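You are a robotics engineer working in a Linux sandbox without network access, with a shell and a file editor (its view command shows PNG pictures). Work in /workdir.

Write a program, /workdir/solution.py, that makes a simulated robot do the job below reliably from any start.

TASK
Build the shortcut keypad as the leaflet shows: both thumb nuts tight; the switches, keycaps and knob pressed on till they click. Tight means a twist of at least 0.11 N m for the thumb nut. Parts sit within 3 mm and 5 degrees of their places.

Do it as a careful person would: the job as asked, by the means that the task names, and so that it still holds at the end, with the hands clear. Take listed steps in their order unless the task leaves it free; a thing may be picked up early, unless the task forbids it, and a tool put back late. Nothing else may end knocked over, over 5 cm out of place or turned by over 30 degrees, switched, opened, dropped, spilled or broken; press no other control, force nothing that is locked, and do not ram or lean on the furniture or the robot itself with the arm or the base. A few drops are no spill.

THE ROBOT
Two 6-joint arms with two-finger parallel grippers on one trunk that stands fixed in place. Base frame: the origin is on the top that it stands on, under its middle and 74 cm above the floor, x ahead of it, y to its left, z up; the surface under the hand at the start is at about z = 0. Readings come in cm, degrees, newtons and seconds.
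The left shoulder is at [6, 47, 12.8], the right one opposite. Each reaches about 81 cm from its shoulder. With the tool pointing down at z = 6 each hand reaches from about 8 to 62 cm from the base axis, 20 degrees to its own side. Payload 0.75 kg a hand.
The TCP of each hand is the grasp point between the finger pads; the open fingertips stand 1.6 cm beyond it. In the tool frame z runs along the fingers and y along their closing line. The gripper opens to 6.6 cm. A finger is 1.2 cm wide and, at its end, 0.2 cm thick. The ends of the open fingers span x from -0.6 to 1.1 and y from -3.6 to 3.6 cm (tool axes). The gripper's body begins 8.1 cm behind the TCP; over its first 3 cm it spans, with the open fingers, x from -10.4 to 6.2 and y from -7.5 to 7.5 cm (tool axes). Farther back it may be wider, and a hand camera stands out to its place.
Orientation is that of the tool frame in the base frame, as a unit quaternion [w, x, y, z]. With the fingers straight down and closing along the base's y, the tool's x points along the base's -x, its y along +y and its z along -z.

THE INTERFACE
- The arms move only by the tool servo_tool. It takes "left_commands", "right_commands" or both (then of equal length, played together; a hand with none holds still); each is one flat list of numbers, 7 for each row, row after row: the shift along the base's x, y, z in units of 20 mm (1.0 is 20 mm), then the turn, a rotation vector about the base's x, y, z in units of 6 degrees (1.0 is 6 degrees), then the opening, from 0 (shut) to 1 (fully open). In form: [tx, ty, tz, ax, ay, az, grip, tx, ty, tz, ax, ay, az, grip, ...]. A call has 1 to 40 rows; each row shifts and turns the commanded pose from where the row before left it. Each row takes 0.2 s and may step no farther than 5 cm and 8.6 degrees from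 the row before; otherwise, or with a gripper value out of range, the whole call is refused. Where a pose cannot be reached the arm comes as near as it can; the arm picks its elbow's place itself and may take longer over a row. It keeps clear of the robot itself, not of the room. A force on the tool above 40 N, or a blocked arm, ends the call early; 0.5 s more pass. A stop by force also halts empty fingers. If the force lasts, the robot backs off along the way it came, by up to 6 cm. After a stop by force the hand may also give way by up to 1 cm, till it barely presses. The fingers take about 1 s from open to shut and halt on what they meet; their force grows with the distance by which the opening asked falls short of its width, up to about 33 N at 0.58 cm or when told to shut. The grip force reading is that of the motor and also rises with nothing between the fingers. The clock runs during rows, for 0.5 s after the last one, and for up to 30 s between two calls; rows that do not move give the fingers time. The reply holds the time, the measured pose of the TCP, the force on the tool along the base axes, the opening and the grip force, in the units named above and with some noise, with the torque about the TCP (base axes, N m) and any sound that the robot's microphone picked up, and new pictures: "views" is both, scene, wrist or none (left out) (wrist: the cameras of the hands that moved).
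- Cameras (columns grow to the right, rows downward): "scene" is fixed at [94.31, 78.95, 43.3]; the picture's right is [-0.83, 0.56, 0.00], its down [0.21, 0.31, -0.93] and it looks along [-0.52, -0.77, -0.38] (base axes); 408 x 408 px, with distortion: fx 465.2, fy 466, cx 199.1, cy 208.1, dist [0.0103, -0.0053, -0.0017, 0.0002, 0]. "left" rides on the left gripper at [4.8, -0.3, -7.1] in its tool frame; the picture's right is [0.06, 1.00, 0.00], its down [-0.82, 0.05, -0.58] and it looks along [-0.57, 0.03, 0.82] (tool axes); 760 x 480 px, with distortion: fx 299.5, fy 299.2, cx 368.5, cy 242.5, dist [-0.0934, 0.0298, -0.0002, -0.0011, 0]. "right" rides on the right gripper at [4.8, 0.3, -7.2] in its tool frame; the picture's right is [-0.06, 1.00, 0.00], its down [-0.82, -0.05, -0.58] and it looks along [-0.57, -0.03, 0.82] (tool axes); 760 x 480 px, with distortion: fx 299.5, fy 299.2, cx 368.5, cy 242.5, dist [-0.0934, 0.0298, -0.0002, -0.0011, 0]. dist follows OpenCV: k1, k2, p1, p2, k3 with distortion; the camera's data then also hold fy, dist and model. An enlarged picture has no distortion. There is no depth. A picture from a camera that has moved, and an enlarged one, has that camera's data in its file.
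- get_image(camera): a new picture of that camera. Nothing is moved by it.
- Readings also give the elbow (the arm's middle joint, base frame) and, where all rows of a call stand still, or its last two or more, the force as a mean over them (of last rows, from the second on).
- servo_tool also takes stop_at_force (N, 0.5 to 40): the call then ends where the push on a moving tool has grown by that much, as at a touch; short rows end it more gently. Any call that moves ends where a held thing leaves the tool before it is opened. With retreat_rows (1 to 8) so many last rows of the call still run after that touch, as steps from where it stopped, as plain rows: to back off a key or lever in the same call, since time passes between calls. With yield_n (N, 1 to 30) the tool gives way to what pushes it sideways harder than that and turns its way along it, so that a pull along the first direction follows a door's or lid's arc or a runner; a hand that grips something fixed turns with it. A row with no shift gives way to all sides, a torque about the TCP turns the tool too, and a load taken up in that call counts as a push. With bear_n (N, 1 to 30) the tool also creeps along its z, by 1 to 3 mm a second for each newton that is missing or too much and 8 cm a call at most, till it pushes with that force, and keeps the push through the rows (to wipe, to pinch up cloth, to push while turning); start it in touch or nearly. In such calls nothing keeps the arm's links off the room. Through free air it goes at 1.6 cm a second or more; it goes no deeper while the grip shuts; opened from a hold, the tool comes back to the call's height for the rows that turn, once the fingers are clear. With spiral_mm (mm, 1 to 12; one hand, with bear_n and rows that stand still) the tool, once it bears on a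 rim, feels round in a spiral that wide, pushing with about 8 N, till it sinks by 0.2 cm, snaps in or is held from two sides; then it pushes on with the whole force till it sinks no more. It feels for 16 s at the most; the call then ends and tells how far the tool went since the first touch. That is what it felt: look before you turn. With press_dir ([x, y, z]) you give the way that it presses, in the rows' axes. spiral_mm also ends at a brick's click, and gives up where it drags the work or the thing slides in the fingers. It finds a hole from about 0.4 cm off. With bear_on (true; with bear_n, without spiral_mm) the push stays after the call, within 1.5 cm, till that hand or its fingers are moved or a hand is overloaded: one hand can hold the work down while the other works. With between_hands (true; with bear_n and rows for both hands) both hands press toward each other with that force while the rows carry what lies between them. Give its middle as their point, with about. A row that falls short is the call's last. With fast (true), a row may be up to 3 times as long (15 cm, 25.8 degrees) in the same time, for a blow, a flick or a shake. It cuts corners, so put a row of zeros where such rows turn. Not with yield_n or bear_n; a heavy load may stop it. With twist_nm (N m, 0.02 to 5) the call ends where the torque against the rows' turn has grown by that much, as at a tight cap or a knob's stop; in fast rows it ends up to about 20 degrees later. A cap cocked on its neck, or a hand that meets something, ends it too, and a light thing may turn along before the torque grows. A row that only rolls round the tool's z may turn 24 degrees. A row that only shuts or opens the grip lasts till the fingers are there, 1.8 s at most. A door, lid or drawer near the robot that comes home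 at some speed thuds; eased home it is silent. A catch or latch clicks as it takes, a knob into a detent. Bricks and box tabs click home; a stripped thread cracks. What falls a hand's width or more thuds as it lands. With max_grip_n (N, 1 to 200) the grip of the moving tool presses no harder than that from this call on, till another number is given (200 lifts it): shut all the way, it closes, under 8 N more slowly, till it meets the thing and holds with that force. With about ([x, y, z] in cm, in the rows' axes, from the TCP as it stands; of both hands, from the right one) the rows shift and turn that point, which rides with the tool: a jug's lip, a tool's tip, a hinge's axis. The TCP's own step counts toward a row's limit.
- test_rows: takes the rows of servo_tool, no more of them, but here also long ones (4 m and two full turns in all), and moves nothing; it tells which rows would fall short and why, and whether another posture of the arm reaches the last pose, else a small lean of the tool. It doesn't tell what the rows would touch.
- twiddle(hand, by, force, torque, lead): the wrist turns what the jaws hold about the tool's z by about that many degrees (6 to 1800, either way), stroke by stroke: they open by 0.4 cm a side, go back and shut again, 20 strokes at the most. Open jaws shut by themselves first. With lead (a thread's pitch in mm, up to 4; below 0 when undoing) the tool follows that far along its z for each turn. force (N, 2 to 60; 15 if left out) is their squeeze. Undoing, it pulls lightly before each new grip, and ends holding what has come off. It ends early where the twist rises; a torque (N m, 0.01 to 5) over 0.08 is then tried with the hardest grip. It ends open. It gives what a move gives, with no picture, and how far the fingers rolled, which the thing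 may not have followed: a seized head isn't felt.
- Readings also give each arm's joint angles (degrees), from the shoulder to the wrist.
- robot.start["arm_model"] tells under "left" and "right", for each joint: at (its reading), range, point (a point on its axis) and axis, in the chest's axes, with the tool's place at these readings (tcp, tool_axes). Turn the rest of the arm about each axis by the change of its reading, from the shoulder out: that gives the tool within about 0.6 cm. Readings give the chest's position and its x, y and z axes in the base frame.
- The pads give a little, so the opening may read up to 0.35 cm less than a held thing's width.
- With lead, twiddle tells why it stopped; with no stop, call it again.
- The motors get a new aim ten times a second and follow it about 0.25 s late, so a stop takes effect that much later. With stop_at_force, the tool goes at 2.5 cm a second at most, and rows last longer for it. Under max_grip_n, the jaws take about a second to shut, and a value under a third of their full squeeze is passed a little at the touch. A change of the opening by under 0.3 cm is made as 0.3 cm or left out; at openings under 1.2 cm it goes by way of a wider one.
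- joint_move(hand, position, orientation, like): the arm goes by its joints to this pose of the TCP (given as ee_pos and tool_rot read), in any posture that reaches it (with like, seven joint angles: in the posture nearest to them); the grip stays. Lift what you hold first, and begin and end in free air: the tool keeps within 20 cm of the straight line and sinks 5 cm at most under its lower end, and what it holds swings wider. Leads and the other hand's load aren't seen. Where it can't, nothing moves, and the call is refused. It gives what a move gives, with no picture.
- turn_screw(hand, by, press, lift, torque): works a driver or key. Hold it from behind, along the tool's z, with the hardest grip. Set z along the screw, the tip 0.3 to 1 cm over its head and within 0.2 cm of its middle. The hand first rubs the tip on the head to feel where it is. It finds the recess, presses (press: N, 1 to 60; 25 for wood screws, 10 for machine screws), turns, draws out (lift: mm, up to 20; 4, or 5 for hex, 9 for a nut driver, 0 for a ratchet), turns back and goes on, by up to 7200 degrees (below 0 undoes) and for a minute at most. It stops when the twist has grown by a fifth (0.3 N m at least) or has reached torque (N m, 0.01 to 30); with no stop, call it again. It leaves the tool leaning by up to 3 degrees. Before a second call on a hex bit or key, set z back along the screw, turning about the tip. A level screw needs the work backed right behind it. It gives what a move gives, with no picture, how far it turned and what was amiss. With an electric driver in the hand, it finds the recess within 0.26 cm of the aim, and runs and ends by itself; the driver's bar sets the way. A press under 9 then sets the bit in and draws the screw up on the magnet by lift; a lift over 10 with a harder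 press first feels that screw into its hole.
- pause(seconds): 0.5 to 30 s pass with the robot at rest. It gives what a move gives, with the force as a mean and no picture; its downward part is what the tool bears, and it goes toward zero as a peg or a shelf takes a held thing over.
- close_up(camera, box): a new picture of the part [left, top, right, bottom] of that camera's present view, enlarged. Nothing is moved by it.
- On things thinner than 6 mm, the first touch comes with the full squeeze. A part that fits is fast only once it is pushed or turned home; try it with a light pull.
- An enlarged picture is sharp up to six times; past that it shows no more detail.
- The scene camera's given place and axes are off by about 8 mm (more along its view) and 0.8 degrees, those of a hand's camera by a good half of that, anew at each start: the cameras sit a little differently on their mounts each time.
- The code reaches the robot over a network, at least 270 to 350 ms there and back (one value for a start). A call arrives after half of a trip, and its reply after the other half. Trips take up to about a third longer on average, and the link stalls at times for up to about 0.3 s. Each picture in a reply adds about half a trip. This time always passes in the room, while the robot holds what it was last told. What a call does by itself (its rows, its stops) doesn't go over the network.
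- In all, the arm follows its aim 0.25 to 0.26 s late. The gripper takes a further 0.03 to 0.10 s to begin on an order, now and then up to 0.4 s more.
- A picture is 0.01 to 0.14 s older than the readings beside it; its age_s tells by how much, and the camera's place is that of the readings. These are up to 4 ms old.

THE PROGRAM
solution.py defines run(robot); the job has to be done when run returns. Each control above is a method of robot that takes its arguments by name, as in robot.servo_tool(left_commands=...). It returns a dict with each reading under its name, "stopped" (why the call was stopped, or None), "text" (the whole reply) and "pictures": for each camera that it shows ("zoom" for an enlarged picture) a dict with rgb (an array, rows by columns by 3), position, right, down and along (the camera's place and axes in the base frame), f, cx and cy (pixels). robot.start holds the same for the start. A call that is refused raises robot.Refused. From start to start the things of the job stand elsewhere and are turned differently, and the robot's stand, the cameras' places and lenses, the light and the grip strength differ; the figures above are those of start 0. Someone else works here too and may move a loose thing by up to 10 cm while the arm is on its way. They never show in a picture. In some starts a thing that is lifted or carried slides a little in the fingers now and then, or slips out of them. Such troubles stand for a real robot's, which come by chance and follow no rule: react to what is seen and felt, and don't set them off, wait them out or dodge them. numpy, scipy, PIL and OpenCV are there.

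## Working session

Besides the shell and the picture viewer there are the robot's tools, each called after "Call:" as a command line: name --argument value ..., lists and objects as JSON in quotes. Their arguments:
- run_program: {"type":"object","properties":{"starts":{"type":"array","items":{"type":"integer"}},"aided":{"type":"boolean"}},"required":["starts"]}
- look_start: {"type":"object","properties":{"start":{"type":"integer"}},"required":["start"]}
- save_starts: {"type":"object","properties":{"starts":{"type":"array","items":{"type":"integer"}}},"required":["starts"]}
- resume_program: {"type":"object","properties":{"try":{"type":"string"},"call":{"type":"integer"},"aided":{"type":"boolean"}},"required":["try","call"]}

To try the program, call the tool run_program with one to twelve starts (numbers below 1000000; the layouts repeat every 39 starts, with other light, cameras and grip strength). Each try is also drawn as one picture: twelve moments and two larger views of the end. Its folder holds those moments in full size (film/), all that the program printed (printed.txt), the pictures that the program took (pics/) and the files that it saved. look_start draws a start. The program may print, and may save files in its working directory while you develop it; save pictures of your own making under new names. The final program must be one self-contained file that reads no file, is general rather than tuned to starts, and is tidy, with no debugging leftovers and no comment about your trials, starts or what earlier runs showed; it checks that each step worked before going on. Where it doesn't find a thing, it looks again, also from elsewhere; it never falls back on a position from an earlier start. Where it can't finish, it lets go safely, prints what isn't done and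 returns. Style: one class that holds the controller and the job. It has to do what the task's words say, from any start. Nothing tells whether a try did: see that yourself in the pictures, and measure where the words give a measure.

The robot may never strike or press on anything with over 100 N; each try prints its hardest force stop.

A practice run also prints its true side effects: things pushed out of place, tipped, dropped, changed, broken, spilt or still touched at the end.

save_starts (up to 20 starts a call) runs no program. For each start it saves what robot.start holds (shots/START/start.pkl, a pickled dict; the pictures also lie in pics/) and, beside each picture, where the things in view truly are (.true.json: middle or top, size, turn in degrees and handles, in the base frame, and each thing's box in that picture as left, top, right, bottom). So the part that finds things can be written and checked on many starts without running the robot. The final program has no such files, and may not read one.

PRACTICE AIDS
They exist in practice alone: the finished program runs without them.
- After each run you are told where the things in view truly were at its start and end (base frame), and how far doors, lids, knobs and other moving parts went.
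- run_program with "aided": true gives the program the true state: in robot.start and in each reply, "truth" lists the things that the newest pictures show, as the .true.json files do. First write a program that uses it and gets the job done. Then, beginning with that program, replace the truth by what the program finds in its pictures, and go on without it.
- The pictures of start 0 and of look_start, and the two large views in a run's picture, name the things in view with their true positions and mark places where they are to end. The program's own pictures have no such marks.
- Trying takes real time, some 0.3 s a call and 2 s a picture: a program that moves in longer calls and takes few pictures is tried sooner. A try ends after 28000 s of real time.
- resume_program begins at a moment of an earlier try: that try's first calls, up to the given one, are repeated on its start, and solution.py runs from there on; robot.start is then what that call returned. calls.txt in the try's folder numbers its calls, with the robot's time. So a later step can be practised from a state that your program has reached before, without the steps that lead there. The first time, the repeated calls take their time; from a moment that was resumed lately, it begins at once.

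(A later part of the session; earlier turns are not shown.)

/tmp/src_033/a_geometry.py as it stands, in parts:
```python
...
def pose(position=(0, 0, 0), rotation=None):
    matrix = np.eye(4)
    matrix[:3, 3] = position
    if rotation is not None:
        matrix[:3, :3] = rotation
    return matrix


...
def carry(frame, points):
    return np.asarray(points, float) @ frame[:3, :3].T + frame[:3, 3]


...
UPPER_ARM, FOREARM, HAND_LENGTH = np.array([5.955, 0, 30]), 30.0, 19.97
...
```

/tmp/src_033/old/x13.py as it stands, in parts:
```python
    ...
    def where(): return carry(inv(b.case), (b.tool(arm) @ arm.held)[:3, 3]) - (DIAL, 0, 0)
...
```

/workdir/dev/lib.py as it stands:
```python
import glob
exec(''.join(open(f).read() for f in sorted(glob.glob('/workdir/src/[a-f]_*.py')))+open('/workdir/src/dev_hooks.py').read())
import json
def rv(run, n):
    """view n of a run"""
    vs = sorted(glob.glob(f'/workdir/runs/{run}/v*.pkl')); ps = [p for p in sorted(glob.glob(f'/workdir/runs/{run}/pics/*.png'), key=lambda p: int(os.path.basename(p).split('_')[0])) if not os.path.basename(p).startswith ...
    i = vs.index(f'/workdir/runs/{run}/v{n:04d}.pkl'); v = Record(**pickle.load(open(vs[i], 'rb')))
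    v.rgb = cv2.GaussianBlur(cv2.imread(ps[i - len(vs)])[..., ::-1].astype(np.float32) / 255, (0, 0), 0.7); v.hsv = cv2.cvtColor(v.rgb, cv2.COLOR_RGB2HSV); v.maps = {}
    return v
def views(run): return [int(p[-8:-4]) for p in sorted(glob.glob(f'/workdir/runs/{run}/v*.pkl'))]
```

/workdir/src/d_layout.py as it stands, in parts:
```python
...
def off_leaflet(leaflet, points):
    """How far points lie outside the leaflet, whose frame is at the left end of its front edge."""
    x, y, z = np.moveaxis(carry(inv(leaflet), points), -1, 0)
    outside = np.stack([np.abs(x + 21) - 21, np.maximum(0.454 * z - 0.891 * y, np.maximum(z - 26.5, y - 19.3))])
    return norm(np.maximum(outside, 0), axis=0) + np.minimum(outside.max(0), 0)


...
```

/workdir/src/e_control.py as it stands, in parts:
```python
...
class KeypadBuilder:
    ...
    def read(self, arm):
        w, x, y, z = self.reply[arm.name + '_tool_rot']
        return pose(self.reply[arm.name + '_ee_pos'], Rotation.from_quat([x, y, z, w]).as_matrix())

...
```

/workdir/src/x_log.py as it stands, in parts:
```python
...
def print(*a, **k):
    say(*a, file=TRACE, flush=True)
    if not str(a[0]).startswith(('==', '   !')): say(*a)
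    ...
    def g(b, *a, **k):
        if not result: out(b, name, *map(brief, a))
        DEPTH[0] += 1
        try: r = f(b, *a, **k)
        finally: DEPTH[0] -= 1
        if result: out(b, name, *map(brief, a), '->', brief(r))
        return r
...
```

```bash
cd /workdir; cat > dev/t71.py <<'EOF'
from lib import *
import sys
rows=[]
for run in sorted(glob.glob('/workdir/runs/03[1-7]_*')):
    try: L=pickle.load(open(f'{run}/log.pkl','rb')); st=sorted(glob.glob(f'{run}/state*.pkl'))[0]
    except Exception: continue
    n,d=pickle.load(open(st,'rb')); leaf=d['leaflet']
    if abs(leaf[0,3]-34)<1e-6: continue
    best={}
    for i,e in enumerate(L):
        if e is None: continue
        name,k,r=e
        if name!='servo_tool': continue
        for h in ('left','right'):
            if h+'_commands' not in k: continue
            w,x,y,z=r[h+'_tool_rot']; T=pose(r[h+'_ee_pos'],Rotation.from_quat([x,y,z,w]).as_matrix())
            wrist=T[:3,3]-HAND_LENGTH*T[:3,2]; el=np.array(r[h+'_elbow'])
            links=np.linspace(el,wrist,31); g=off_leaflet(leaf,links); j=g.argmin()
            hit=any('leant' in a for a in r)
            grad=np.array([off_leaflet(leaf,links[j]+1e-3*e)-g[j] for e in np.eye(3)])/1e-3
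            row=(g[j],run[-12:],i+1,h,j,carry(inv(leaf),links[j]),grad,hit)
            if hit or h not in best or g[j]<best[h][0]:
                if hit: rows.append(row)
                else: best[h]=row
    rows+=best.values()
for r in sorted(rows,key=lambda r:r[0])[:40]: print('%.2f'%r[0],*r[1:])
EOF
cd dev; python3 t71.py
```

```text
3.67 /031_start27 103 right 11 [-42.26  11.3   30.16] [ 0.01 -0.07  1.  ] False
4.10 /037_start66 103 right 11 [-43.2   11.09  30.39] [ 0.89 -0.14  0.43] False
4.24 /036_start35 112 right 3 [-44.32  11.63  30.04] [ 0.15 -0.53  0.84] False
4.29 /037_start53 191 left 3 [ 2.98 10.99 28.39] [0.75 0.58 0.33] True
4.30 /031_start13 465 left 11 [ 2.7   9.37 25.75] [0.83 0.42 0.35] False
4.42 /037_start53 188 left 3 [ 3.05 11.08 28.8 ] [0.75 0.57 0.33] False
4.57 /036_start51 85 right 11 [-44.32  11.08  30.42] [ 0.87 -0.31  0.39] False
4.63 /033_start29 516 left 2 [ 1.66 10.69 30.5 ] [0.87 0.26 0.42] False
4.66 /036_start89 270 right 3 [-42.59  10.99  31.12] [ 0.01 -0.13  0.99] False
4.68 /033_start34 83 right 9 [-43.87  10.83  30.7 ] [ 0.88 -0.24  0.42] False
4.70 /032_start15 102 right 11 [-43.64   9.88  29.09] [ 0.86 -0.27  0.43] False
4.70 /037_start53 185 left 4 [ 2.76 10.91 29.81] [0.81 0.46 0.37] True
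4.75 /032_start17 575 left 2 [ 0.1  10.63 31.25] [0.   0.02 1.  ] False
4.82 /037_start52 452 left 11 [ 3.08  8.84 25.52] [0.83 0.44 0.35] False
4.84 /037_start53 192 left 3 [ 3.36 11.39 29.99] [0.12 0.68 0.72] True
4.87 /037_start53 182 left 3 [ 3.25 10.51 28.65] [0.77 0.55 0.34] True
4.90 /031_start14 417 left 3 [ 3.09  9.03 26.1 ] [0.79 0.5  0.35] True
4.90 /031_start14 418 left 3 [ 3.09  9.03 26.1 ] [0.79 0.5  0.35] False
5.01 /037_start53 214 left 3 [ 3.23  9.69 27.44] [0.78 0.52 0.35] True
5.02 /037_start53 195 left 3 [ 3.24 10.09 28.26] [0.78 0.52 0.35] True
5.14 /037_start53 211 left 3 [ 3.36  9.99 28.17] [0.77 0.53 0.34] True
5.15 /032_start11 51 right 5 [-43.09  10.58  31.54] [ 0.03 -0.21  0.98] False
5.28 s/032_start5 466 left 1 [ 2.83 10.28 29.99] [0.78 0.49 0.38] False
5.28 /032_start10 318 left 3 [-1.06 10.18 31.61] [ 0.89 -0.08  0.45] False
5.39 /033_start33 389 right 0 [-43.99  10.02  30.69] [ 0.84 -0.34  0.42] False
5.41 /037_start44 425 left 1 [ 2.81  9.92 29.64] [0.79 0.48 0.39] False
5.42 /033_start28 275 left 0 [ 1.17 10.26 31.79] [0.86 0.25 0.44] False
5.45 /036_start38 352 right 3 [-43.9   10.46  31.61] [ 0.04 -0.35  0.94] False
5.60 037_start128 123 right 4 [-44.16  10.32  31.64] [ 0.86 -0.28  0.42] False
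5.66 /036_start95 460 left 5 [-1.15  9.91 31.92] [ 0.89 -0.03  0.45] False
5.75 /033_start28 103 right 12 [-44.32   8.22  27.71] [ 0.83 -0.37  0.42] False
5.83 /031_start20 436 left 10 [ 2.78  6.35 23.74] [0.81 0.43 0.4 ] False
5.85 /033_start24 115 right 4 [-42.17   9.73  31.97] [0.89 0.05 0.45] False
5.98 /036_start37 281 right 0 [-44.24   9.06  30.  ] [ 0.84 -0.34  0.42] False
5.98 s/031_start4 299 right 0 [-41.68   8.17  29.21] [ 0.88 -0.12  0.45] False
6.18 /033_start31 68 right 11 [-40.12   9.73  32.68] [0. 0. 1.] False
6.23 /036_start36 84 right 7 [-39.16   9.61  32.6 ] [0.89 0.1  0.45] False
6.24 s/032_start4 476 left 8 [ 4.08  7.82 25.73] [0.76 0.56 0.34] False
6.27 /033_start26 106 right 2 [-42.23   9.7   32.77] [ 0.   -0.04  1.  ] False
6.35 /037_start42 766 left 9 [ 3.9   9.53 29.75] [0.8  0.47 0.36] False
```

View /workdir/runs/037_start53/pics/000_scene.png

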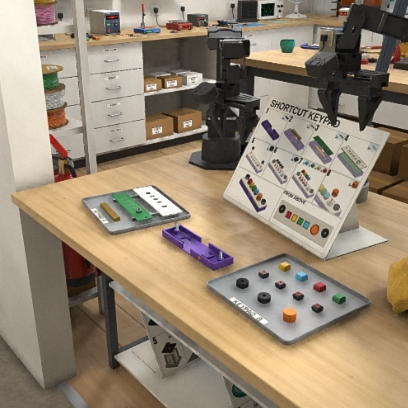

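```bash
cd /workdir/dev; cat t42.py; ls plan*.py; for r in 033 036 037; do python3 t42.py $r nut; done 2>&1 | cut -c1-200 | head -120
```

```text
import pickle,re,glob,sys,numpy as np
part=sys.argv[2]; TN=dict(nut='thumb nut',knob='volume knob',switch='key switch')
for p in sorted(glob.glob(f'/workdir/runs/{sys.argv[1]}*/')):
    L=pickle.load(open(p+'log.pkl','rb')); T=open(p+'trace.txt').read().split('\n')
    def th(n,name):
        t=L[n-1][2].get('truth'); t=t['things'] if isinstance(t,dict) else t or []
        return [x for x in t if name in x['name']]
    held=None; on=False
    for i,l in enumerate(T):
        if ' pick ' in l: held=l.split()[4]; tilt=l.split('[')[2].split()[4]; on=False
        if ' lower_on ' in l: on=held==part; seat=np.array(l.split('[')[1].split()[:2],float)
        if ' release ' in l or 'recover' in l: on=False
        if on and '> mv' in l and '> st' in T[i-1]:
            n=int(l.split()[0]); o=''
            for k in (n-1,n):
                c=th(k,'keypad case')[0]; y=np.radians(c['yaw']); R=np.array([[np.cos(y),np.sin(y)],[-np.sin(y),np.cos(y)]])
                ts=[(R@(np.array(t['centre'][:2])-c['centre'][:2])-seat,t) for t in th(k,TN.get(part,part))]
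                if not ts: continue
                d,t=min(ts,key=lambda a:np.linalg.norm(a[0])); o+=' | d %5.2f %5.2f zc %.1f tilt %s'%(*d,t['centre'][2],t['tilt'])
            print(p.split('/')[-2][9:],n,l.split()[4],tilt[:2],'z',l.split('load z')[1],'Fz',re.search(r'F \[.*?, .*?, (.*?)\]',l)[1],o)
plan1.py
plan2.py
plan3.py
plan4.py
plan5.py
plan6.py
22 155 l 25 z  3.24 Fz 10.8  | d -0.01  0.15 zc 4.1 tilt 0 | d -0.12  0.06 zc 3.8 tilt 1
22 164 l 25 z  2.55 Fz 4.1  | d -0.42 -0.15 zc 5.1 tilt 4 | d -0.40  0.05 zc 4.0 tilt 5
22 175 l 25 z  2.64 Fz 4.1  | d  3.43  0.15 zc 4.2 tilt 3 | d  3.33  0.16 zc 3.3 tilt 3
22 186 l 25 z  2.94 Fz 11.1  | d -0.10  0.01 zc 4.1 tilt 3 | d -0.00  0.00 zc 3.6 tilt 0
22 320 l 25 z  2.92 Fz 10.6  | d -0.01  0.05 zc 4.3 tilt 1 | d -0.01 -0.05 zc 3.6 tilt 0
23 156 l 12 z  2.76 Fz 8.3  | d  0.07 -0.05 zc 4.4 tilt 0 | d -0.02  0.05 zc 3.6 tilt 0
23 310 r -0 z  3.01 Fz 16.6  | d -0.01  0.05 zc 4.1 tilt 0 | d -0.01  0.05 zc 3.5 tilt 0
24 142 l 25 z  2.87 Fz 10.4  | d  0.08  0.05 zc 4.4 tilt 0 | d -0.02  0.05 zc 3.6 tilt 0
24 296 l 25 z  3.08 Fz 2.2  | d  0.11 -0.11 zc 4.3 tilt 0 | d -0.09  0.01 zc 3.7 tilt 4
24 302 l 25 z  3.23 Fz 11.6  | d -0.09  0.01 zc 4.2 tilt 2 | d -0.09  0.01 zc 3.9 tilt 2
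24 308 l 25 z  2.89 Fz 11.0  | d  0.12  0.09 zc 4.1 tilt 1 | d -0.08  0.11 zc 3.6 tilt 0
25 261 l 12 z  2.82 Fz 7.5  | d -0.01  0.00 zc 4.3 tilt 0 | d -0.01  0.00 zc 3.6 tilt 0
25 407 l 25 z  3.17 Fz 11.8  | d  0.02  0.05 zc 4.2 tilt 1 | d -0.09 -0.04 zc 3.8 tilt 8
25 412 l 25 z  3.29 Fz 10.8  | d  0.02  0.05 zc 4.3 tilt 1 | d -0.30 -0.12 zc 3.9 tilt 2
25 421 l 25 z  3.20 Fz 11.7  | d  0.11  0.04 zc 4.3 tilt 2 | d  0.01 -0.05 zc 3.8 tilt 2
25 428 l 25 z  3.30 Fz 9.8  | d -0.19 -0.09 zc 4.2 tilt 2 | d -0.40 -0.17 zc 3.9 tilt 2
25 467 l 25 z  3.17 Fz 11.6  | d  0.01  0.00 zc 4.1 tilt 1 | d  0.02  0.05 zc 3.6 tilt 0
25 473 l 25 z  3.43 Fz 13.4  | d -0.09  0.01 zc 4.1 tilt 2 | d -0.30 -0.18 zc 3.9 tilt 0
25 481 l 25 z  3.48 Fz 15.0  | d -0.01 -0.30 zc 4.1 tilt 1 | d -0.31 -0.38 zc 3.9 tilt 0
25 489 l 25 z  3.47 Fz 11.8  | d -0.19  0.01 zc 4.1 tilt 1 | d -0.48  0.09 zc 3.9 tilt 0
25 524 l 25 z  3.26 Fz 11.5  | d -0.08  0.06 zc 4.3 tilt 1 | d -0.29 -0.02 zc 3.9 tilt 1
25 538 l 25 z  3.24 Fz 12.3  | d  0.21  0.03 zc 4.3 tilt 0 | d -0.10 -0.14 zc 3.9 tilt 1
25 545 l 25 z  3.20 Fz 7.4  | d  0.13  0.24 zc 4.2 tilt 0 | d  0.12  0.14 zc 3.8 tilt 1
25 551 l 25 z  3.25 Fz 11.3  | d -0.27  0.28 zc 4.3 tilt 0 | d -0.38  0.09 zc 3.9 tilt 1
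25 585 l 25 z  2.96 Fz 8.2  | d  0.02  0.15 zc 4.3 tilt 0 | d  0.01  0.00 zc 3.6 tilt 0
26 150 l 25 z  2.92 Fz 8.7  | d -0.03 -0.05 zc 4.2 tilt 0 | d -0.01 -0.10 zc 3.6 tilt 0
26 308 l 25 z  3.32 Fz 7.4  | d -0.11  0.02 zc 4.1 tilt 1 | d -0.42 -0.04 zc 3.9 tilt 1
26 319 l 25 z  3.27 Fz 10.8  | d -0.11  0.02 zc 4.1 tilt 1 | d -0.11  0.02 zc 3.8 tilt 1
26 326 l 25 z  2.98 Fz 10.1  | d  0.01  0.20 zc 4.3 tilt 2 | d -0.01  0.00 zc 3.6 tilt 0
28 134 l -0 z  3.00 Fz 15.8  | d -0.00  0.05 zc 4.2 tilt 0 | d -0.00  0.05 zc 3.5 tilt 0
28 264 l 25 z  3.13 Fz 10.5  | d -0.06 -0.08 zc 4.4 tilt 0 | d -0.06 -0.08 zc 3.8 tilt 2
28 275 l 25 z  2.85 Fz 5.2  | d -0.06 -0.08 zc 4.3 tilt 3 | d -0.06 -0.08 zc 3.6 tilt 0
29 156 l 12 z  2.84 Fz 11.1  | d -0.10 -0.01 zc 4.2 tilt 1 | d -0.01  0.00 zc 3.6 tilt 0
29 281 l 25 z  3.17 Fz 11.4  | d -0.15 -0.01 zc 4.2 tilt 1 | d -0.15 -0.01 zc 3.8 tilt 7
29 286 l 25 z  3.01 Fz 9.4  | d -0.07  0.10 zc 4.2 tilt 8 | d -0.05  0.00 zc 3.7 tilt 6
30 133 l 25 z  2.85 Fz 8.4  | d -0.08  0.00 zc 4.3 tilt 0 | d  0.02 -0.00 zc 3.6 tilt 0
30 281 r -0 z  3.04 Fz 14.2  | d -0.00  0.10 zc 4.1 tilt 0 | d -0.00 -0.00 zc 3.5 tilt 0
31 129 l 25 z  2.83 Fz 10.9  | d  0.00 -0.09 zc 4.3 tilt 1 | d -0.08  0.03 zc 3.6 tilt 0
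31 288 l 25 z  3.15 Fz 9.5  | d  0.06 -0.01 zc 4.3 tilt 0 | d -0.06 -0.09 zc 3.8 tilt 3
31 293 l 25 z  3.20 Fz 12.5  | d -0.05  0.06 zc 4.3 tilt 3 | d -0.07 -0.04 zc 3.9 tilt 1
31 298 l 25 z  2.90 Fz 9.5  | d  0.14  0.02 zc 4.3 tilt 1 | d -0.05  0.06 zc 3.6 tilt 0
32 141 l -0 z  2.95 Fz 13.8  | d  0.19  0.01 zc 4.2 tilt 1 | d -0.02  0.10 zc 3.6 tilt 0
32 276 l 25 z  2.86 Fz 6.0  | d -0.02 -0.05 zc 4.3 tilt 0 | d -0.02 -0.05 zc 3.6 tilt 0
33 146 l 25 z  3.26 Fz 10.5  | d  0.12 -0.10 zc 4.3 tilt 1 | d -0.09 -0.30 zc 3.9 tilt 0
33 157 l 25 z  2.87 Fz 10.8  | d -0.08  0.00 zc 4.3 tilt 1 | d  0.02 -0.00 zc 3.6 tilt 0
33 282 l 25 z  2.96 Fz 10.3  | d  0.06 -0.05 zc 4.3 tilt 0 | d -0.04  0.05 zc 3.6 tilt 0
34 158 l -0 z  3.02 Fz 13.6  | d  0.14 -0.06 zc 4.1 tilt 1 | d  0.04  0.05 zc 3.6 tilt 0
34 288 l 25 z  3.04 Fz 9.8  | d  0.15 -0.09 zc 4.0 tilt 0 | d  0.04  0.00 zc 3.6 tilt 0
35 150 l 25 z  3.06 Fz 11.4  | d -0.01  0.05 zc 4.2 tilt 1 | d  0.08  0.03 zc 3.6 tilt 0
35 297 l 25 z  2.94 Fz 12.1  | d  0.10 -0.04 zc 4.2 tilt 1 | d  0.03  0.09 zc 3.5 tilt 0
36 146 l 12 z  3.18 Fz 12.4  | d -0.11  0.05 zc 4.4 tilt 0 | d -0.21  0.05 zc 3.9 tilt 1
36 158 l 12 z  3.14 Fz 11.9  | d -0.01  0.15 zc 4.4 tilt 0 | d -0.21  0.05 zc 3.9 tilt 0
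36 170 l 12 z  2.78 Fz 9.5  | d -0.01  0.15 zc 4.3 tilt 0 | d -0.01  0.05 zc 3.6 tilt 0
36 312 l 25 z  3.27 Fz 8.0  | d -0.12 -0.00 zc 4.4 tilt 0 | d -0.32 -0.21 zc 3.9 tilt 1
36 322 l 25 z  3.27 Fz 10.2  | d -0.02 -0.00 zc 4.2 tilt 0 | d -0.32 -0.21 zc 3.9 tilt 1
36 333 l 25 z  2.94 Fz 8.6  | d  0.08  0.00 zc 4.2 tilt 1 | d -0.02 -0.10 zc 3.6 tilt 0
37 146 l 25 z  2.89 Fz 10.4  | d  0.03  0.10 zc 4.3 tilt 1 | d  0.04 -0.05 zc 3.6 tilt 0
37 293 r -0 z  3.04 Fz 14.3  | d  0.00  0.00 zc 4.2 tilt 1 | d  0.00  0.00 zc 3.5 tilt 0
38 208 l 25 z  2.82 Fz 8.8  | d -0.05  0.01 zc 4.3 tilt 0 | d -0.03  0.11 zc 3.6 tilt 0
38 362 r -0 z  2.97 Fz 14.7  | d -0.03 -0.10 zc 4.2 tilt 0 | d  0.09 -0.01 zc 3.5 tilt 0
39 292 l -0 z  3.33 Fz 16.6  | d -0.01 -0.05 zc 4.3 tilt 0 | d -0.10 -0.16 zc 3.9 tilt 1
39 297 l -0 z  3.32 Fz 14.0  | d  0.09 -0.04 zc 4.3 tilt 1 | d  0.09 -0.04 zc 3.9 tilt 1
39 303 l -0 z  3.32 Fz 16.9  | d  0.18  0.07 zc 4.2 tilt 1 | d  0.20 -0.13 zc 3.9 tilt 1
39 308 l -0 z  3.30 Fz 15.2  | d  0.00 -0.15 zc 4.1 tilt 1 | d -0.09 -0.26 zc 3.9 tilt 1
39 340 l -0 z  2.96 Fz 10.5  | d  0.18  0.07 zc 4.1 tilt 0 | d -0.01 -0.05 zc 3.6 tilt 0
39 488 l 25 z  2.95 Fz 9.4  | d  0.11 -0.01 zc 4.0 tilt 1 | d  0.01  0.00 zc 3.6 tilt 0
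51 164 l -0 z  2.94 Fz 15.0  | d  0.12 -0.04 zc 4.1 tilt 1 | d  0.02 -0.01 zc 3.5 tilt 0
51 297 l 25 z  2.95 Fz 11.5  | d -0.17 -0.02 zc 4.3 tilt 0 | d -0.07 -0.04 zc 3.5 tilt 0
79 119 l 12 z  2.99 Fz 13.8  | d  0.08  0.10 zc 4.2 tilt 0 | d  0.09  0.00 zc 3.5 tilt 0
79 267 l 25 z  3.27 Fz 11.0  | d -0.01 -0.05 zc 4.1 tilt 0 | d -0.21 -0.05 zc 3.9 tilt 3
79 272 l 25 z  2.95 Fz 11.6  | d -0.01 -0.05 zc 4.3 tilt 4 | d -0.01 -0.05 zc 3.6 tilt 0
86 153 l 12 z  2.75 Fz 6.0  | d  0.00  0.10 zc 4.4 tilt 0 | d  0.00 -0.10 zc 3.6 tilt 0
86 295 l 25 z  2.93 Fz 9.1  | d -0.04 -0.05 zc 4.3 tilt 1 | d  0.06 -0.05 zc 3.6 tilt 0
89 132 l 25 z  2.86 Fz 9.9  | d -0.10  0.01 zc 4.2 tilt 0 | d -0.01 -0.10 zc 3.6 tilt 0
89 286 r -0 z  3.05 Fz 15.6  | d  0.02  0.10 zc 4.1 tilt 0 | d  0.02  0.10 zc 3.5 tilt 0
95 169 l -0 z  3.00 Fz 14.5  | d  0.09  0.05 zc 4.0 tilt 1 | d -0.01 -0.05 zc 3.5 tilt 0
95 315 r -0 z  2.83 Fz 5.5  | d -0.05 -0.10 zc 4.4 tilt 1 | d -0.05 -0.10 zc 3.6 tilt 0
97 142 l 25 z  2.94 Fz 8.3  | d -0.01 -0.10 zc 4.3 tilt 1 | d -0.01  0.00 zc 3.6 tilt 0
97 321 r -0 z  2.88 Fz 3.0  | d -0.18  0.04 zc 4.3 tilt 0 | d -0.08  0.05 zc 3.6 tilt 0
99 141 l 12 z  2.80 Fz 7.5  | d -0.09 -0.15 zc 4.4 tilt 0 | d  0.01 -0.05 zc 3.6 tilt 0
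99 297 r -0 z  2.91 Fz 16.0  | d -0.09 -0.05 zc 4.3 tilt 0 | d  0.01 -0.05 zc 3.5 tilt 0
128 149 l 25 z  3.26 Fz 9.9  | d  0.08 -0.21 zc 4.2 tilt 1 | d -0.13 -0.28 zc 3.9 tilt 1
128 155 l 25 z  3.00 Fz 4.4  | d -0.01 -0.10 zc 4.3 tilt 2 | d -0.02  0.05 zc 3.7 tilt 4
128 306 l 25 z  2.88 Fz 11.5  | d  0.01  0.00 zc 4.2 tilt 1 | d  0.01  0.00 zc 3.6 tilt 0
41 141 l 12 z  2.81 Fz 10.7  | d -0.02  0.05 zc 4.3 tilt 0 | d -0.03 -0.05 zc 3.5 tilt 0
41 291 l 25 z  3.32 Fz 10.5  | d -0.08  0.06 zc 4.1 tilt 0 | d -0.30 -0.12 zc 3.9 tilt 1
41 296 l 25 z  2.94 Fz 8.3  | d  0.01 -0.05 zc 4.1 tilt 0 | d  0.01 -0.05 zc 3.6 tilt 0
42 157 l 25 z  2.91 Fz 9.8  | d  0.05  0.06 zc 4.3 tilt 0 | d  0.06 -0.09 zc 3.6 tilt 0
42 311 l 25 z  2.93 Fz 8.3  | d -0.08  0.15 zc 4.2 tilt 0 | d -0.05 -0.04 zc 3.6 tilt 0
44 151 l -0 z  2.98 Fz 15.7  | d -0.02  0.05 zc 4.2 tilt 1 | d -0.02  0.05 zc 3.5 tilt 0
44 278 l 25 z  3.14 Fz 10.3  | d -0.07 -0.05 zc 4.1 tilt 1 | d -0.17 -0.06 zc 3.8 tilt 9
44 286 l 25 z  2.91 Fz 9.3  | d  0.03 -0.05 zc 4.1 tilt 2 | d -0.06 -0.00 zc 3.6 tilt 0
45 143 l 25 z  2.98 Fz 10.4  | d -0.01  0.15 zc 4.1 tilt 1 | d -0.01 -0.10 zc 3.6 tilt 0
45 313 r -0 z  2.93 Fz 15.6  | d -0.03  0.10 zc 4.1 tilt 0 | d  0.07  0.10 zc 3.5 tilt 0
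46 150 l -0 z  3.00 Fz 14.9  | d  0.11  0.05 zc 4.0 tilt 1 | d  0.01  0.05 zc 3.5 tilt 0
46 292 l 25 z  3.09 Fz 11.9  | d -0.04 -0.05 zc 4.2 tilt 1 | d -0.14 -0.06 zc 3.8 tilt 9
46 302 l 25 z  2.96 Fz 11.6  | d  0.06 -0.05 zc 4.2 tilt 2 | d -0.04 -0.05 zc 3.5 tilt 0
52 144 l 12 z  2.85 Fz 10.4  | d -0.09  0.08 zc 4.3 tilt 0 | d -0.04 -0.12 zc 3.6 tilt 0
52 314 r -0 z  2.96 Fz 13.8  | d -0.02  0.00 zc 4.1 tilt 0 | d -0.02  0.00 zc 3.5 tilt 0
53 165 l 12 z  3.14 Fz 12.8  | d -0.16 -0.07 zc 4.4 tilt 0 | d -0.25 -0.19 zc 3.9 tilt 0
53 171 l 12 z  3.03 Fz 12.3  | d  0.03 -0.04 zc 4.3 tilt 1 | d -0.05 -0.16 zc 3.9 tilt 2
59 144 l 12 z  2.84 Fz 7.7  | d -0.04  0.00 zc 4.3 tilt 1 | d  0.06 -0.00 zc 3.6 tilt 0
59 303 r -0 z  2.77 Fz 8.8  | d -0.19 -0.09 zc 4.4 tilt 0 | d -0.08  0.06 zc 3.6 tilt 0
66 142 l -0 z  3.03 Fz 15.1  | d  0.11 -0.05 zc 4.1 tilt 1 | d  0.01  0.05 zc 3.5 tilt 0
66 274 l 25 z  3.00 Fz 10.5  | d -0.02  0.01 zc 4.2 tilt 0 | d -0.02  0.01 zc 3.6 tilt 0
82 144 l 25 z  2.98 Fz 5.7  | d -0.06 -0.06 zc 4.1 tilt 0 | d  0.02  0.06 zc 3.6 tilt 0
82 299 r -0 z  2.81 Fz 13.3  | d -0.08  0.01 zc 4.3 tilt 0 | d -0.01  0.14 zc 3.5 tilt 0
```

```bash
cd /workdir/dev; cat > t72.py <<'EOF'
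import re,glob,sys,numpy as np
for p in sorted(glob.glob('/workdir/runs/03[367]_*/')):
    T=open(p+'trace.txt').read().split('\n'); lift={}; 
    held=None; on=False; cur=None
    for i,l in enumerate(T):
        if ' pick ' in l: held=l.split()[4]; tilt=l.split('[')[2].split()[4]; on=False; hist=[]
        m=re.search(r'lift (\S+)$',l)
        if m: prev,last=globals().get('last',0),float(m[1])
        if held=='nut' and '. held nut' in l:
            z=float(l.split(' at [')[1].split()[2]); tz=float(re.search(r'true \[.*?, .*?, (.*?)\]',l)[1]); 
        if held=='nut' and m and '. held nut' in T[i-2]: hist.append((z+last-prev, tz-.7))
        if held=='nut' and 'is_centred' in l:
            print(p.split('/')[-2][9:],l.split()[0],tilt[:2],'read %.2f seen %.2f true %.1f'%(z,*hist[-1]),l.split()[-1],' bias',' '.join('%.2f'%(a-b) for a,b in hist))
EOF
python3 t72.py | sort -k3,3n -k7,7n
```

```text
59 305 -0 read 2.77 seen 2.78 true 2.9 True  bias -0.10 -0.09 -0.12
82 301 -0 read 2.82 seen 2.82 true 2.8 True  bias -0.09 -0.06 0.02
99 299 -0 read 2.91 seen 2.87 true 2.8 True  bias 0.00 0.09 0.07
95 317 -0 read 2.84 seen 2.88 true 2.9 True  bias 0.00 -0.05 -0.02
39 342 -0 read 2.96 seen 2.94 true 2.9 True  bias 0.13 0.15 0.04
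51 166 -0 read 2.93 seen 2.96 true 2.8 True  bias 0.08 0.13 0.16
38 364 -0 read 2.97 seen 2.97 true 2.8 True  bias 0.06 0.09 0.17
28 136 -0 read 2.99 seen 2.98 true 2.8 True  bias 0.11 0.16 0.18
52 316 -0 read 2.96 seen 2.98 true 2.8 True  bias 0.06 0.13 0.18
32 143 -0 read 2.95 seen 2.99 true 2.8 True  bias 0.20 0.14 0.19
46 152 -0 read 3.00 seen 2.99 true 2.8 True  bias 0.15 0.19 0.19
97 323 -0 read 2.88 seen 2.99 true 2.9 True  bias -0.02 0.02 0.09
44 153 -0 read 2.98 seen 3.00 true 2.8 True  bias 0.18 0.18 0.20
95 171 -0 read 3.00 seen 3.00 true 2.8 True  bias 0.13 0.13 0.20
34 160 -0 read 3.02 seen 3.01 true 2.9 True  bias 0.17 0.12 0.11
66 144 -0 read 3.03 seen 3.01 true 2.8 True  bias 0.17 0.13 0.21
37 295 -0 read 3.04 seen 3.02 true 2.8 True  bias 0.17 0.21 0.22
45 315 -0 read 2.93 seen 3.02 true 2.8 True  bias 0.16 0.17 0.22
30 283 -0 read 3.04 seen 3.04 true 2.8 True  bias 0.19 0.20 0.24
23 312 -0 read 3.01 seen 3.05 true 2.8 True  bias 0.13 0.13 0.25
89 288 -0 read 3.05 seen 3.05 true 2.8 True  bias 0.19 0.23 0.25
86 155 12 read 2.75 seen 2.71 true 2.9 True  bias -0.23 -0.20 -0.19
99 143 12 read 2.80 seen 2.78 true 2.9 True  bias -0.06 -0.04 -0.12
23 158 12 read 2.77 seen 2.79 true 2.9 True  bias -0.12 -0.12 -0.11
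25 263 12 read 2.82 seen 2.79 true 2.9 True  bias -0.12 -0.07 -0.11
41 143 12 read 2.81 seen 2.79 true 2.8 True  bias -0.04 -0.05 -0.01
36 172 12 read 2.78 seen 2.81 true 2.9 True  bias -0.06 0.01 -0.04 -0.05 -0.09
52 146 12 read 2.85 seen 2.83 true 2.9 True  bias -0.06 -0.02 -0.07
59 146 12 read 2.83 seen 2.83 true 2.9 True  bias -0.03 -0.01 -0.07
29 158 12 read 2.84 seen 2.85 true 2.9 True  bias -0.02 -0.02 -0.05
79 121 12 read 2.99 seen 3.00 true 2.8 True  bias 0.20 0.14 0.20
53 173 12 read 3.03 seen 3.07 true 3.2 True  bias -0.06 -0.10 -0.09 -0.13
28 277 25 read 2.85 seen 2.83 true 2.9 True  bias -0.03 0.05 -0.01 -0.07
31 131 25 read 2.83 seen 2.85 true 2.9 True  bias -0.01 -0.05 -0.05
128 157 25 read 3.00 seen 2.86 true 2.9 True  bias 0.01 0.08 0.06 -0.04
31 300 25 read 2.90 seen 2.86 true 2.9 True  bias 0.00 0.02 0.08 -0.01 -0.04
38 210 25 read 2.82 seen 2.87 true 2.9 True  bias -0.06 0.02 -0.03
44 288 25 read 2.91 seen 2.87 true 2.9 True  bias 0.04 0.09 -0.03
24 144 25 read 2.87 seen 2.88 true 2.9 True  bias -0.01 -0.02 -0.02
37 148 25 read 2.89 seen 2.88 true 2.9 True  bias 0.00 0.03 -0.02
89 134 25 read 2.86 seen 2.88 true 2.9 True  bias 0.00 0.02 -0.02
128 308 25 read 2.88 seen 2.89 true 2.9 True  bias 0.07 0.13 -0.01
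24 310 25 read 2.89 seen 2.89 true 2.9 True  bias 0.04 0.10 0.04 0.07 -0.01
30 135 25 read 2.85 seen 2.89 true 2.9 True  bias 0.03 0.04 -0.01
32 278 25 read 2.86 seen 2.89 true 2.9 True  bias 0.09 0.01 -0.01
33 159 25 read 2.87 seen 2.90 true 2.9 True  bias -0.04 0.02 0.00 -0.00
35 299 25 read 2.94 seen 2.90 true 2.8 True  bias 0.06 0.07 0.10
36 335 25 read 2.94 seen 2.90 true 2.9 True  bias -0.01 0.04 0.09 0.06 -0.00
25 587 25 read 2.96 seen 2.91 true 2.9 True  bias 0.04 0.12 0.01
41 298 25 read 2.94 seen 2.92 true 2.9 True  bias 0.14 0.15 0.14 0.02
42 159 25 read 2.91 seen 2.92 true 2.9 True  bias 0.08 0.03 0.02
42 313 25 read 2.93 seen 2.92 true 2.9 True  bias 0.10 0.02 0.02
97 144 25 read 2.94 seen 2.92 true 2.9 True  bias 0.08 0.10 0.02
22 188 25 read 2.94 seen 2.93 true 2.8 True  bias 0.09 0.13 -0.79 0.06 0.05 0.02 0.13
22 322 25 read 2.92 seen 2.93 true 2.9 True  bias 0.07 0.05 0.03
33 284 25 read 2.96 seen 2.93 true 2.9 True  bias 0.10 0.07 0.03
26 152 25 read 2.92 seen 2.94 true 2.9 True  bias 0.11 0.13 0.04
45 145 25 read 2.98 seen 2.94 true 2.9 True  bias 0.07 0.05 0.04
79 274 25 read 2.95 seen 2.94 true 2.9 True  bias 0.11 0.11 0.07 0.04
46 304 25 read 2.96 seen 2.95 true 2.8 True  bias 0.09 0.03 0.15
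51 299 25 read 2.95 seen 2.95 true 2.8 True  bias 0.12 0.08 0.15
86 297 25 read 2.93 seen 2.95 true 2.9 True  bias 0.14 0.08 0.05
26 328 25 read 2.98 seen 2.96 true 2.9 True  bias 0.06 0.17 0.12 0.14 0.06
39 490 25 read 2.95 seen 2.96 true 2.9 True  bias 0.15 0.14 0.06
66 276 25 read 3.00 seen 3.00 true 2.9 True  bias 0.14 0.17 0.10
82 146 25 read 2.98 seen 3.00 true 2.9 True  bias 0.13 0.12 0.10
29 288 25 read 3.01 seen 3.01 true 2.9 True  bias 0.12 0.10 0.10 0.11
35 152 25 read 3.06 seen 3.01 true 2.9 True  bias 0.09 0.16 0.11
34 290 25 read 3.04 seen 3.02 true 2.9 True  bias 0.15 0.21 0.12
22 166 25 read 2.55 seen 3.36 true 3.3 False  bias 0.09 0.13 -0.79 0.06
22 177 25 read 2.64 seen 4.45 true 4.4 False  bias 0.09 0.13 -0.79 0.06 0.05
```

```bash
cd /workdir/dev; cat > t73.py <<'EOF'
import re,glob,sys,numpy as np
part=sys.argv[1]; H=dict(nut=.7,knob=.85,switch=.75).get(part,.585)
R=[]
for p in sorted(glob.glob('/workdir/runs/03[367]_*/')):
    T=open(p+'trace.txt').read().split('\n'); held=None
    for i,l in enumerate(T):
        if ' pick ' in l: held=l.split()[4]; tilt=l.split('[')[2].split()[4]; hist=[]; rest=float(l.split('[')[1].split()[2]); seen=[]; clasped=False
        m=re.search(r'lift (\S+)$',l)
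        if m: prev,last=globals().get('last',0),float(m[1])
        if held!=part: continue
        if f'. fit {part} ' in l and not clasped: seen.append(float(l.split('[')[1].split()[2]))
        if 'clasp' in l: clasped=True
        if f'. held {part}' in l:
            try: z=float(l.split(' at [')[1].split()[2]); tz=float(re.search(r'true \[.*?, .*?, (.*?)\]',l)[1])
            except Exception: continue
        if m and f'. held {part}' in T[i-2]: hist.append(z+last-prev-tz+H)
        if ' lower_on ' in l and hist and len(seen)==4:
            R.append((float(tilt),rest,*seen,np.mean(hist))); held=None
R=np.array(R); R=R[np.abs(R[:,-1])<.5]
true=np.where(R[:,1]>2,2.3,.45)
for t in (0,12,25):
    s=(np.round(R[:,0])==t)
    if s.sum()<3: continue
    print('tilt',t,s.sum(),'bias %.2f sd %.3f'%(R[s,-1].mean(),R[s,-1].std()),*['| seen%d %.2f sd %.2f resid %.2f sd %.3f'%(k,(R[s,k]-true[s]).mean(),(R[s,k]-true[s]).std(),(R[s,-1]-R[s,k]+true[s]).mean(),(R[s,-1]-R[s,k]+true[s]).std()) for k in (3,5)])
print('all sd %.3f'%R[:,-1].std(),[(k,'%.2f %.3f'%((R[:,-1]-R[:,k]+true).mean(),(R[:,-1]-R[:,k]+true).std())) for k in (2,3,4,5)])
EOF
for p in nut knob switch red blue; do echo $p; python3 t73.py $p; done
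```

```text
nut
tilt 0 22 bias 0.11 sd 0.085 | seen3 0.02 sd 0.08 resid 0.09 sd 0.074 | seen5 0.02 sd 0.11 resid 0.09 sd 0.089
tilt 12 11 bias -0.05 sd 0.088 | seen3 -0.08 sd 0.03 resid 0.03 sd 0.070 | seen5 -0.13 sd 0.06 resid 0.08 sd 0.044
tilt 25 40 bias 0.08 sd 0.062 | seen3 -0.03 sd 0.06 resid 0.10 sd 0.080 | seen5 -0.04 sd 0.08 resid 0.11 sd 0.095
all sd 0.090 [(2, '0.08 0.087'), (3, '0.09 0.081'), (4, '0.10 0.083'), (5, '0.10 0.089')]
knob
tilt 0 33 bias 0.04 sd 0.036 | seen3 -0.02 sd 0.06 resid 0.06 sd 0.071 | seen5 -0.03 sd 0.09 resid 0.07 sd 0.092
tilt 12 6 bias 0.07 sd 0.032 | seen3 -0.03 sd 0.05 resid 0.09 sd 0.041 | seen5 -0.03 sd 0.07 resid 0.10 sd 0.053
all sd 0.037 [(2, '0.10 0.044'), (3, '0.07 0.068'), (4, '0.12 0.075'), (5, '0.08 0.087')]
switch
tilt 0 71 bias 0.08 sd 0.039 | seen3 0.04 sd 0.05 resid 0.04 sd 0.067 | seen5 0.02 sd 0.08 resid 0.05 sd 0.086
tilt 12 56 bias 0.11 sd 0.029 | seen3 0.04 sd 0.02 resid 0.07 sd 0.022 | seen5 0.02 sd 0.03 resid 0.09 sd 0.033
tilt 25 9 bias 0.11 sd 0.023 | seen3 0.05 sd 0.03 resid 0.06 sd 0.032 | seen5 0.04 sd 0.04 resid 0.07 sd 0.036
all sd 0.038 [(2, '0.09 0.052'), (3, '0.05 0.054'), (4, '0.09 0.070'), (5, '0.07 0.068')]
red
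tilt 0 14 bias 0.19 sd 0.159 | seen3 0.14 sd 0.18 resid 0.05 sd 0.193 | seen5 0.18 sd 0.20 resid 0.01 sd 0.171
tilt 12 23 bias 0.04 sd 0.053 | seen3 -0.04 sd 0.07 resid 0.08 sd 0.085 | seen5 -0.05 sd 0.09 resid 0.09 sd 0.103
all sd 0.129 [(2, '0.12 0.140'), (3, '0.07 0.135'), (4, '0.10 0.149'), (5, '0.06 0.136')]
blue
tilt 0 30 bias 0.05 sd 0.035 | seen3 -0.02 sd 0.19 resid 0.07 sd 0.188 | seen5 -0.05 sd 0.20 resid 0.10 sd 0.200
all sd 0.038 [(2, '0.03 0.154'), (3, '0.07 0.185'), (4, '0.08 0.192'), (5, '0.10 0.197')]
```

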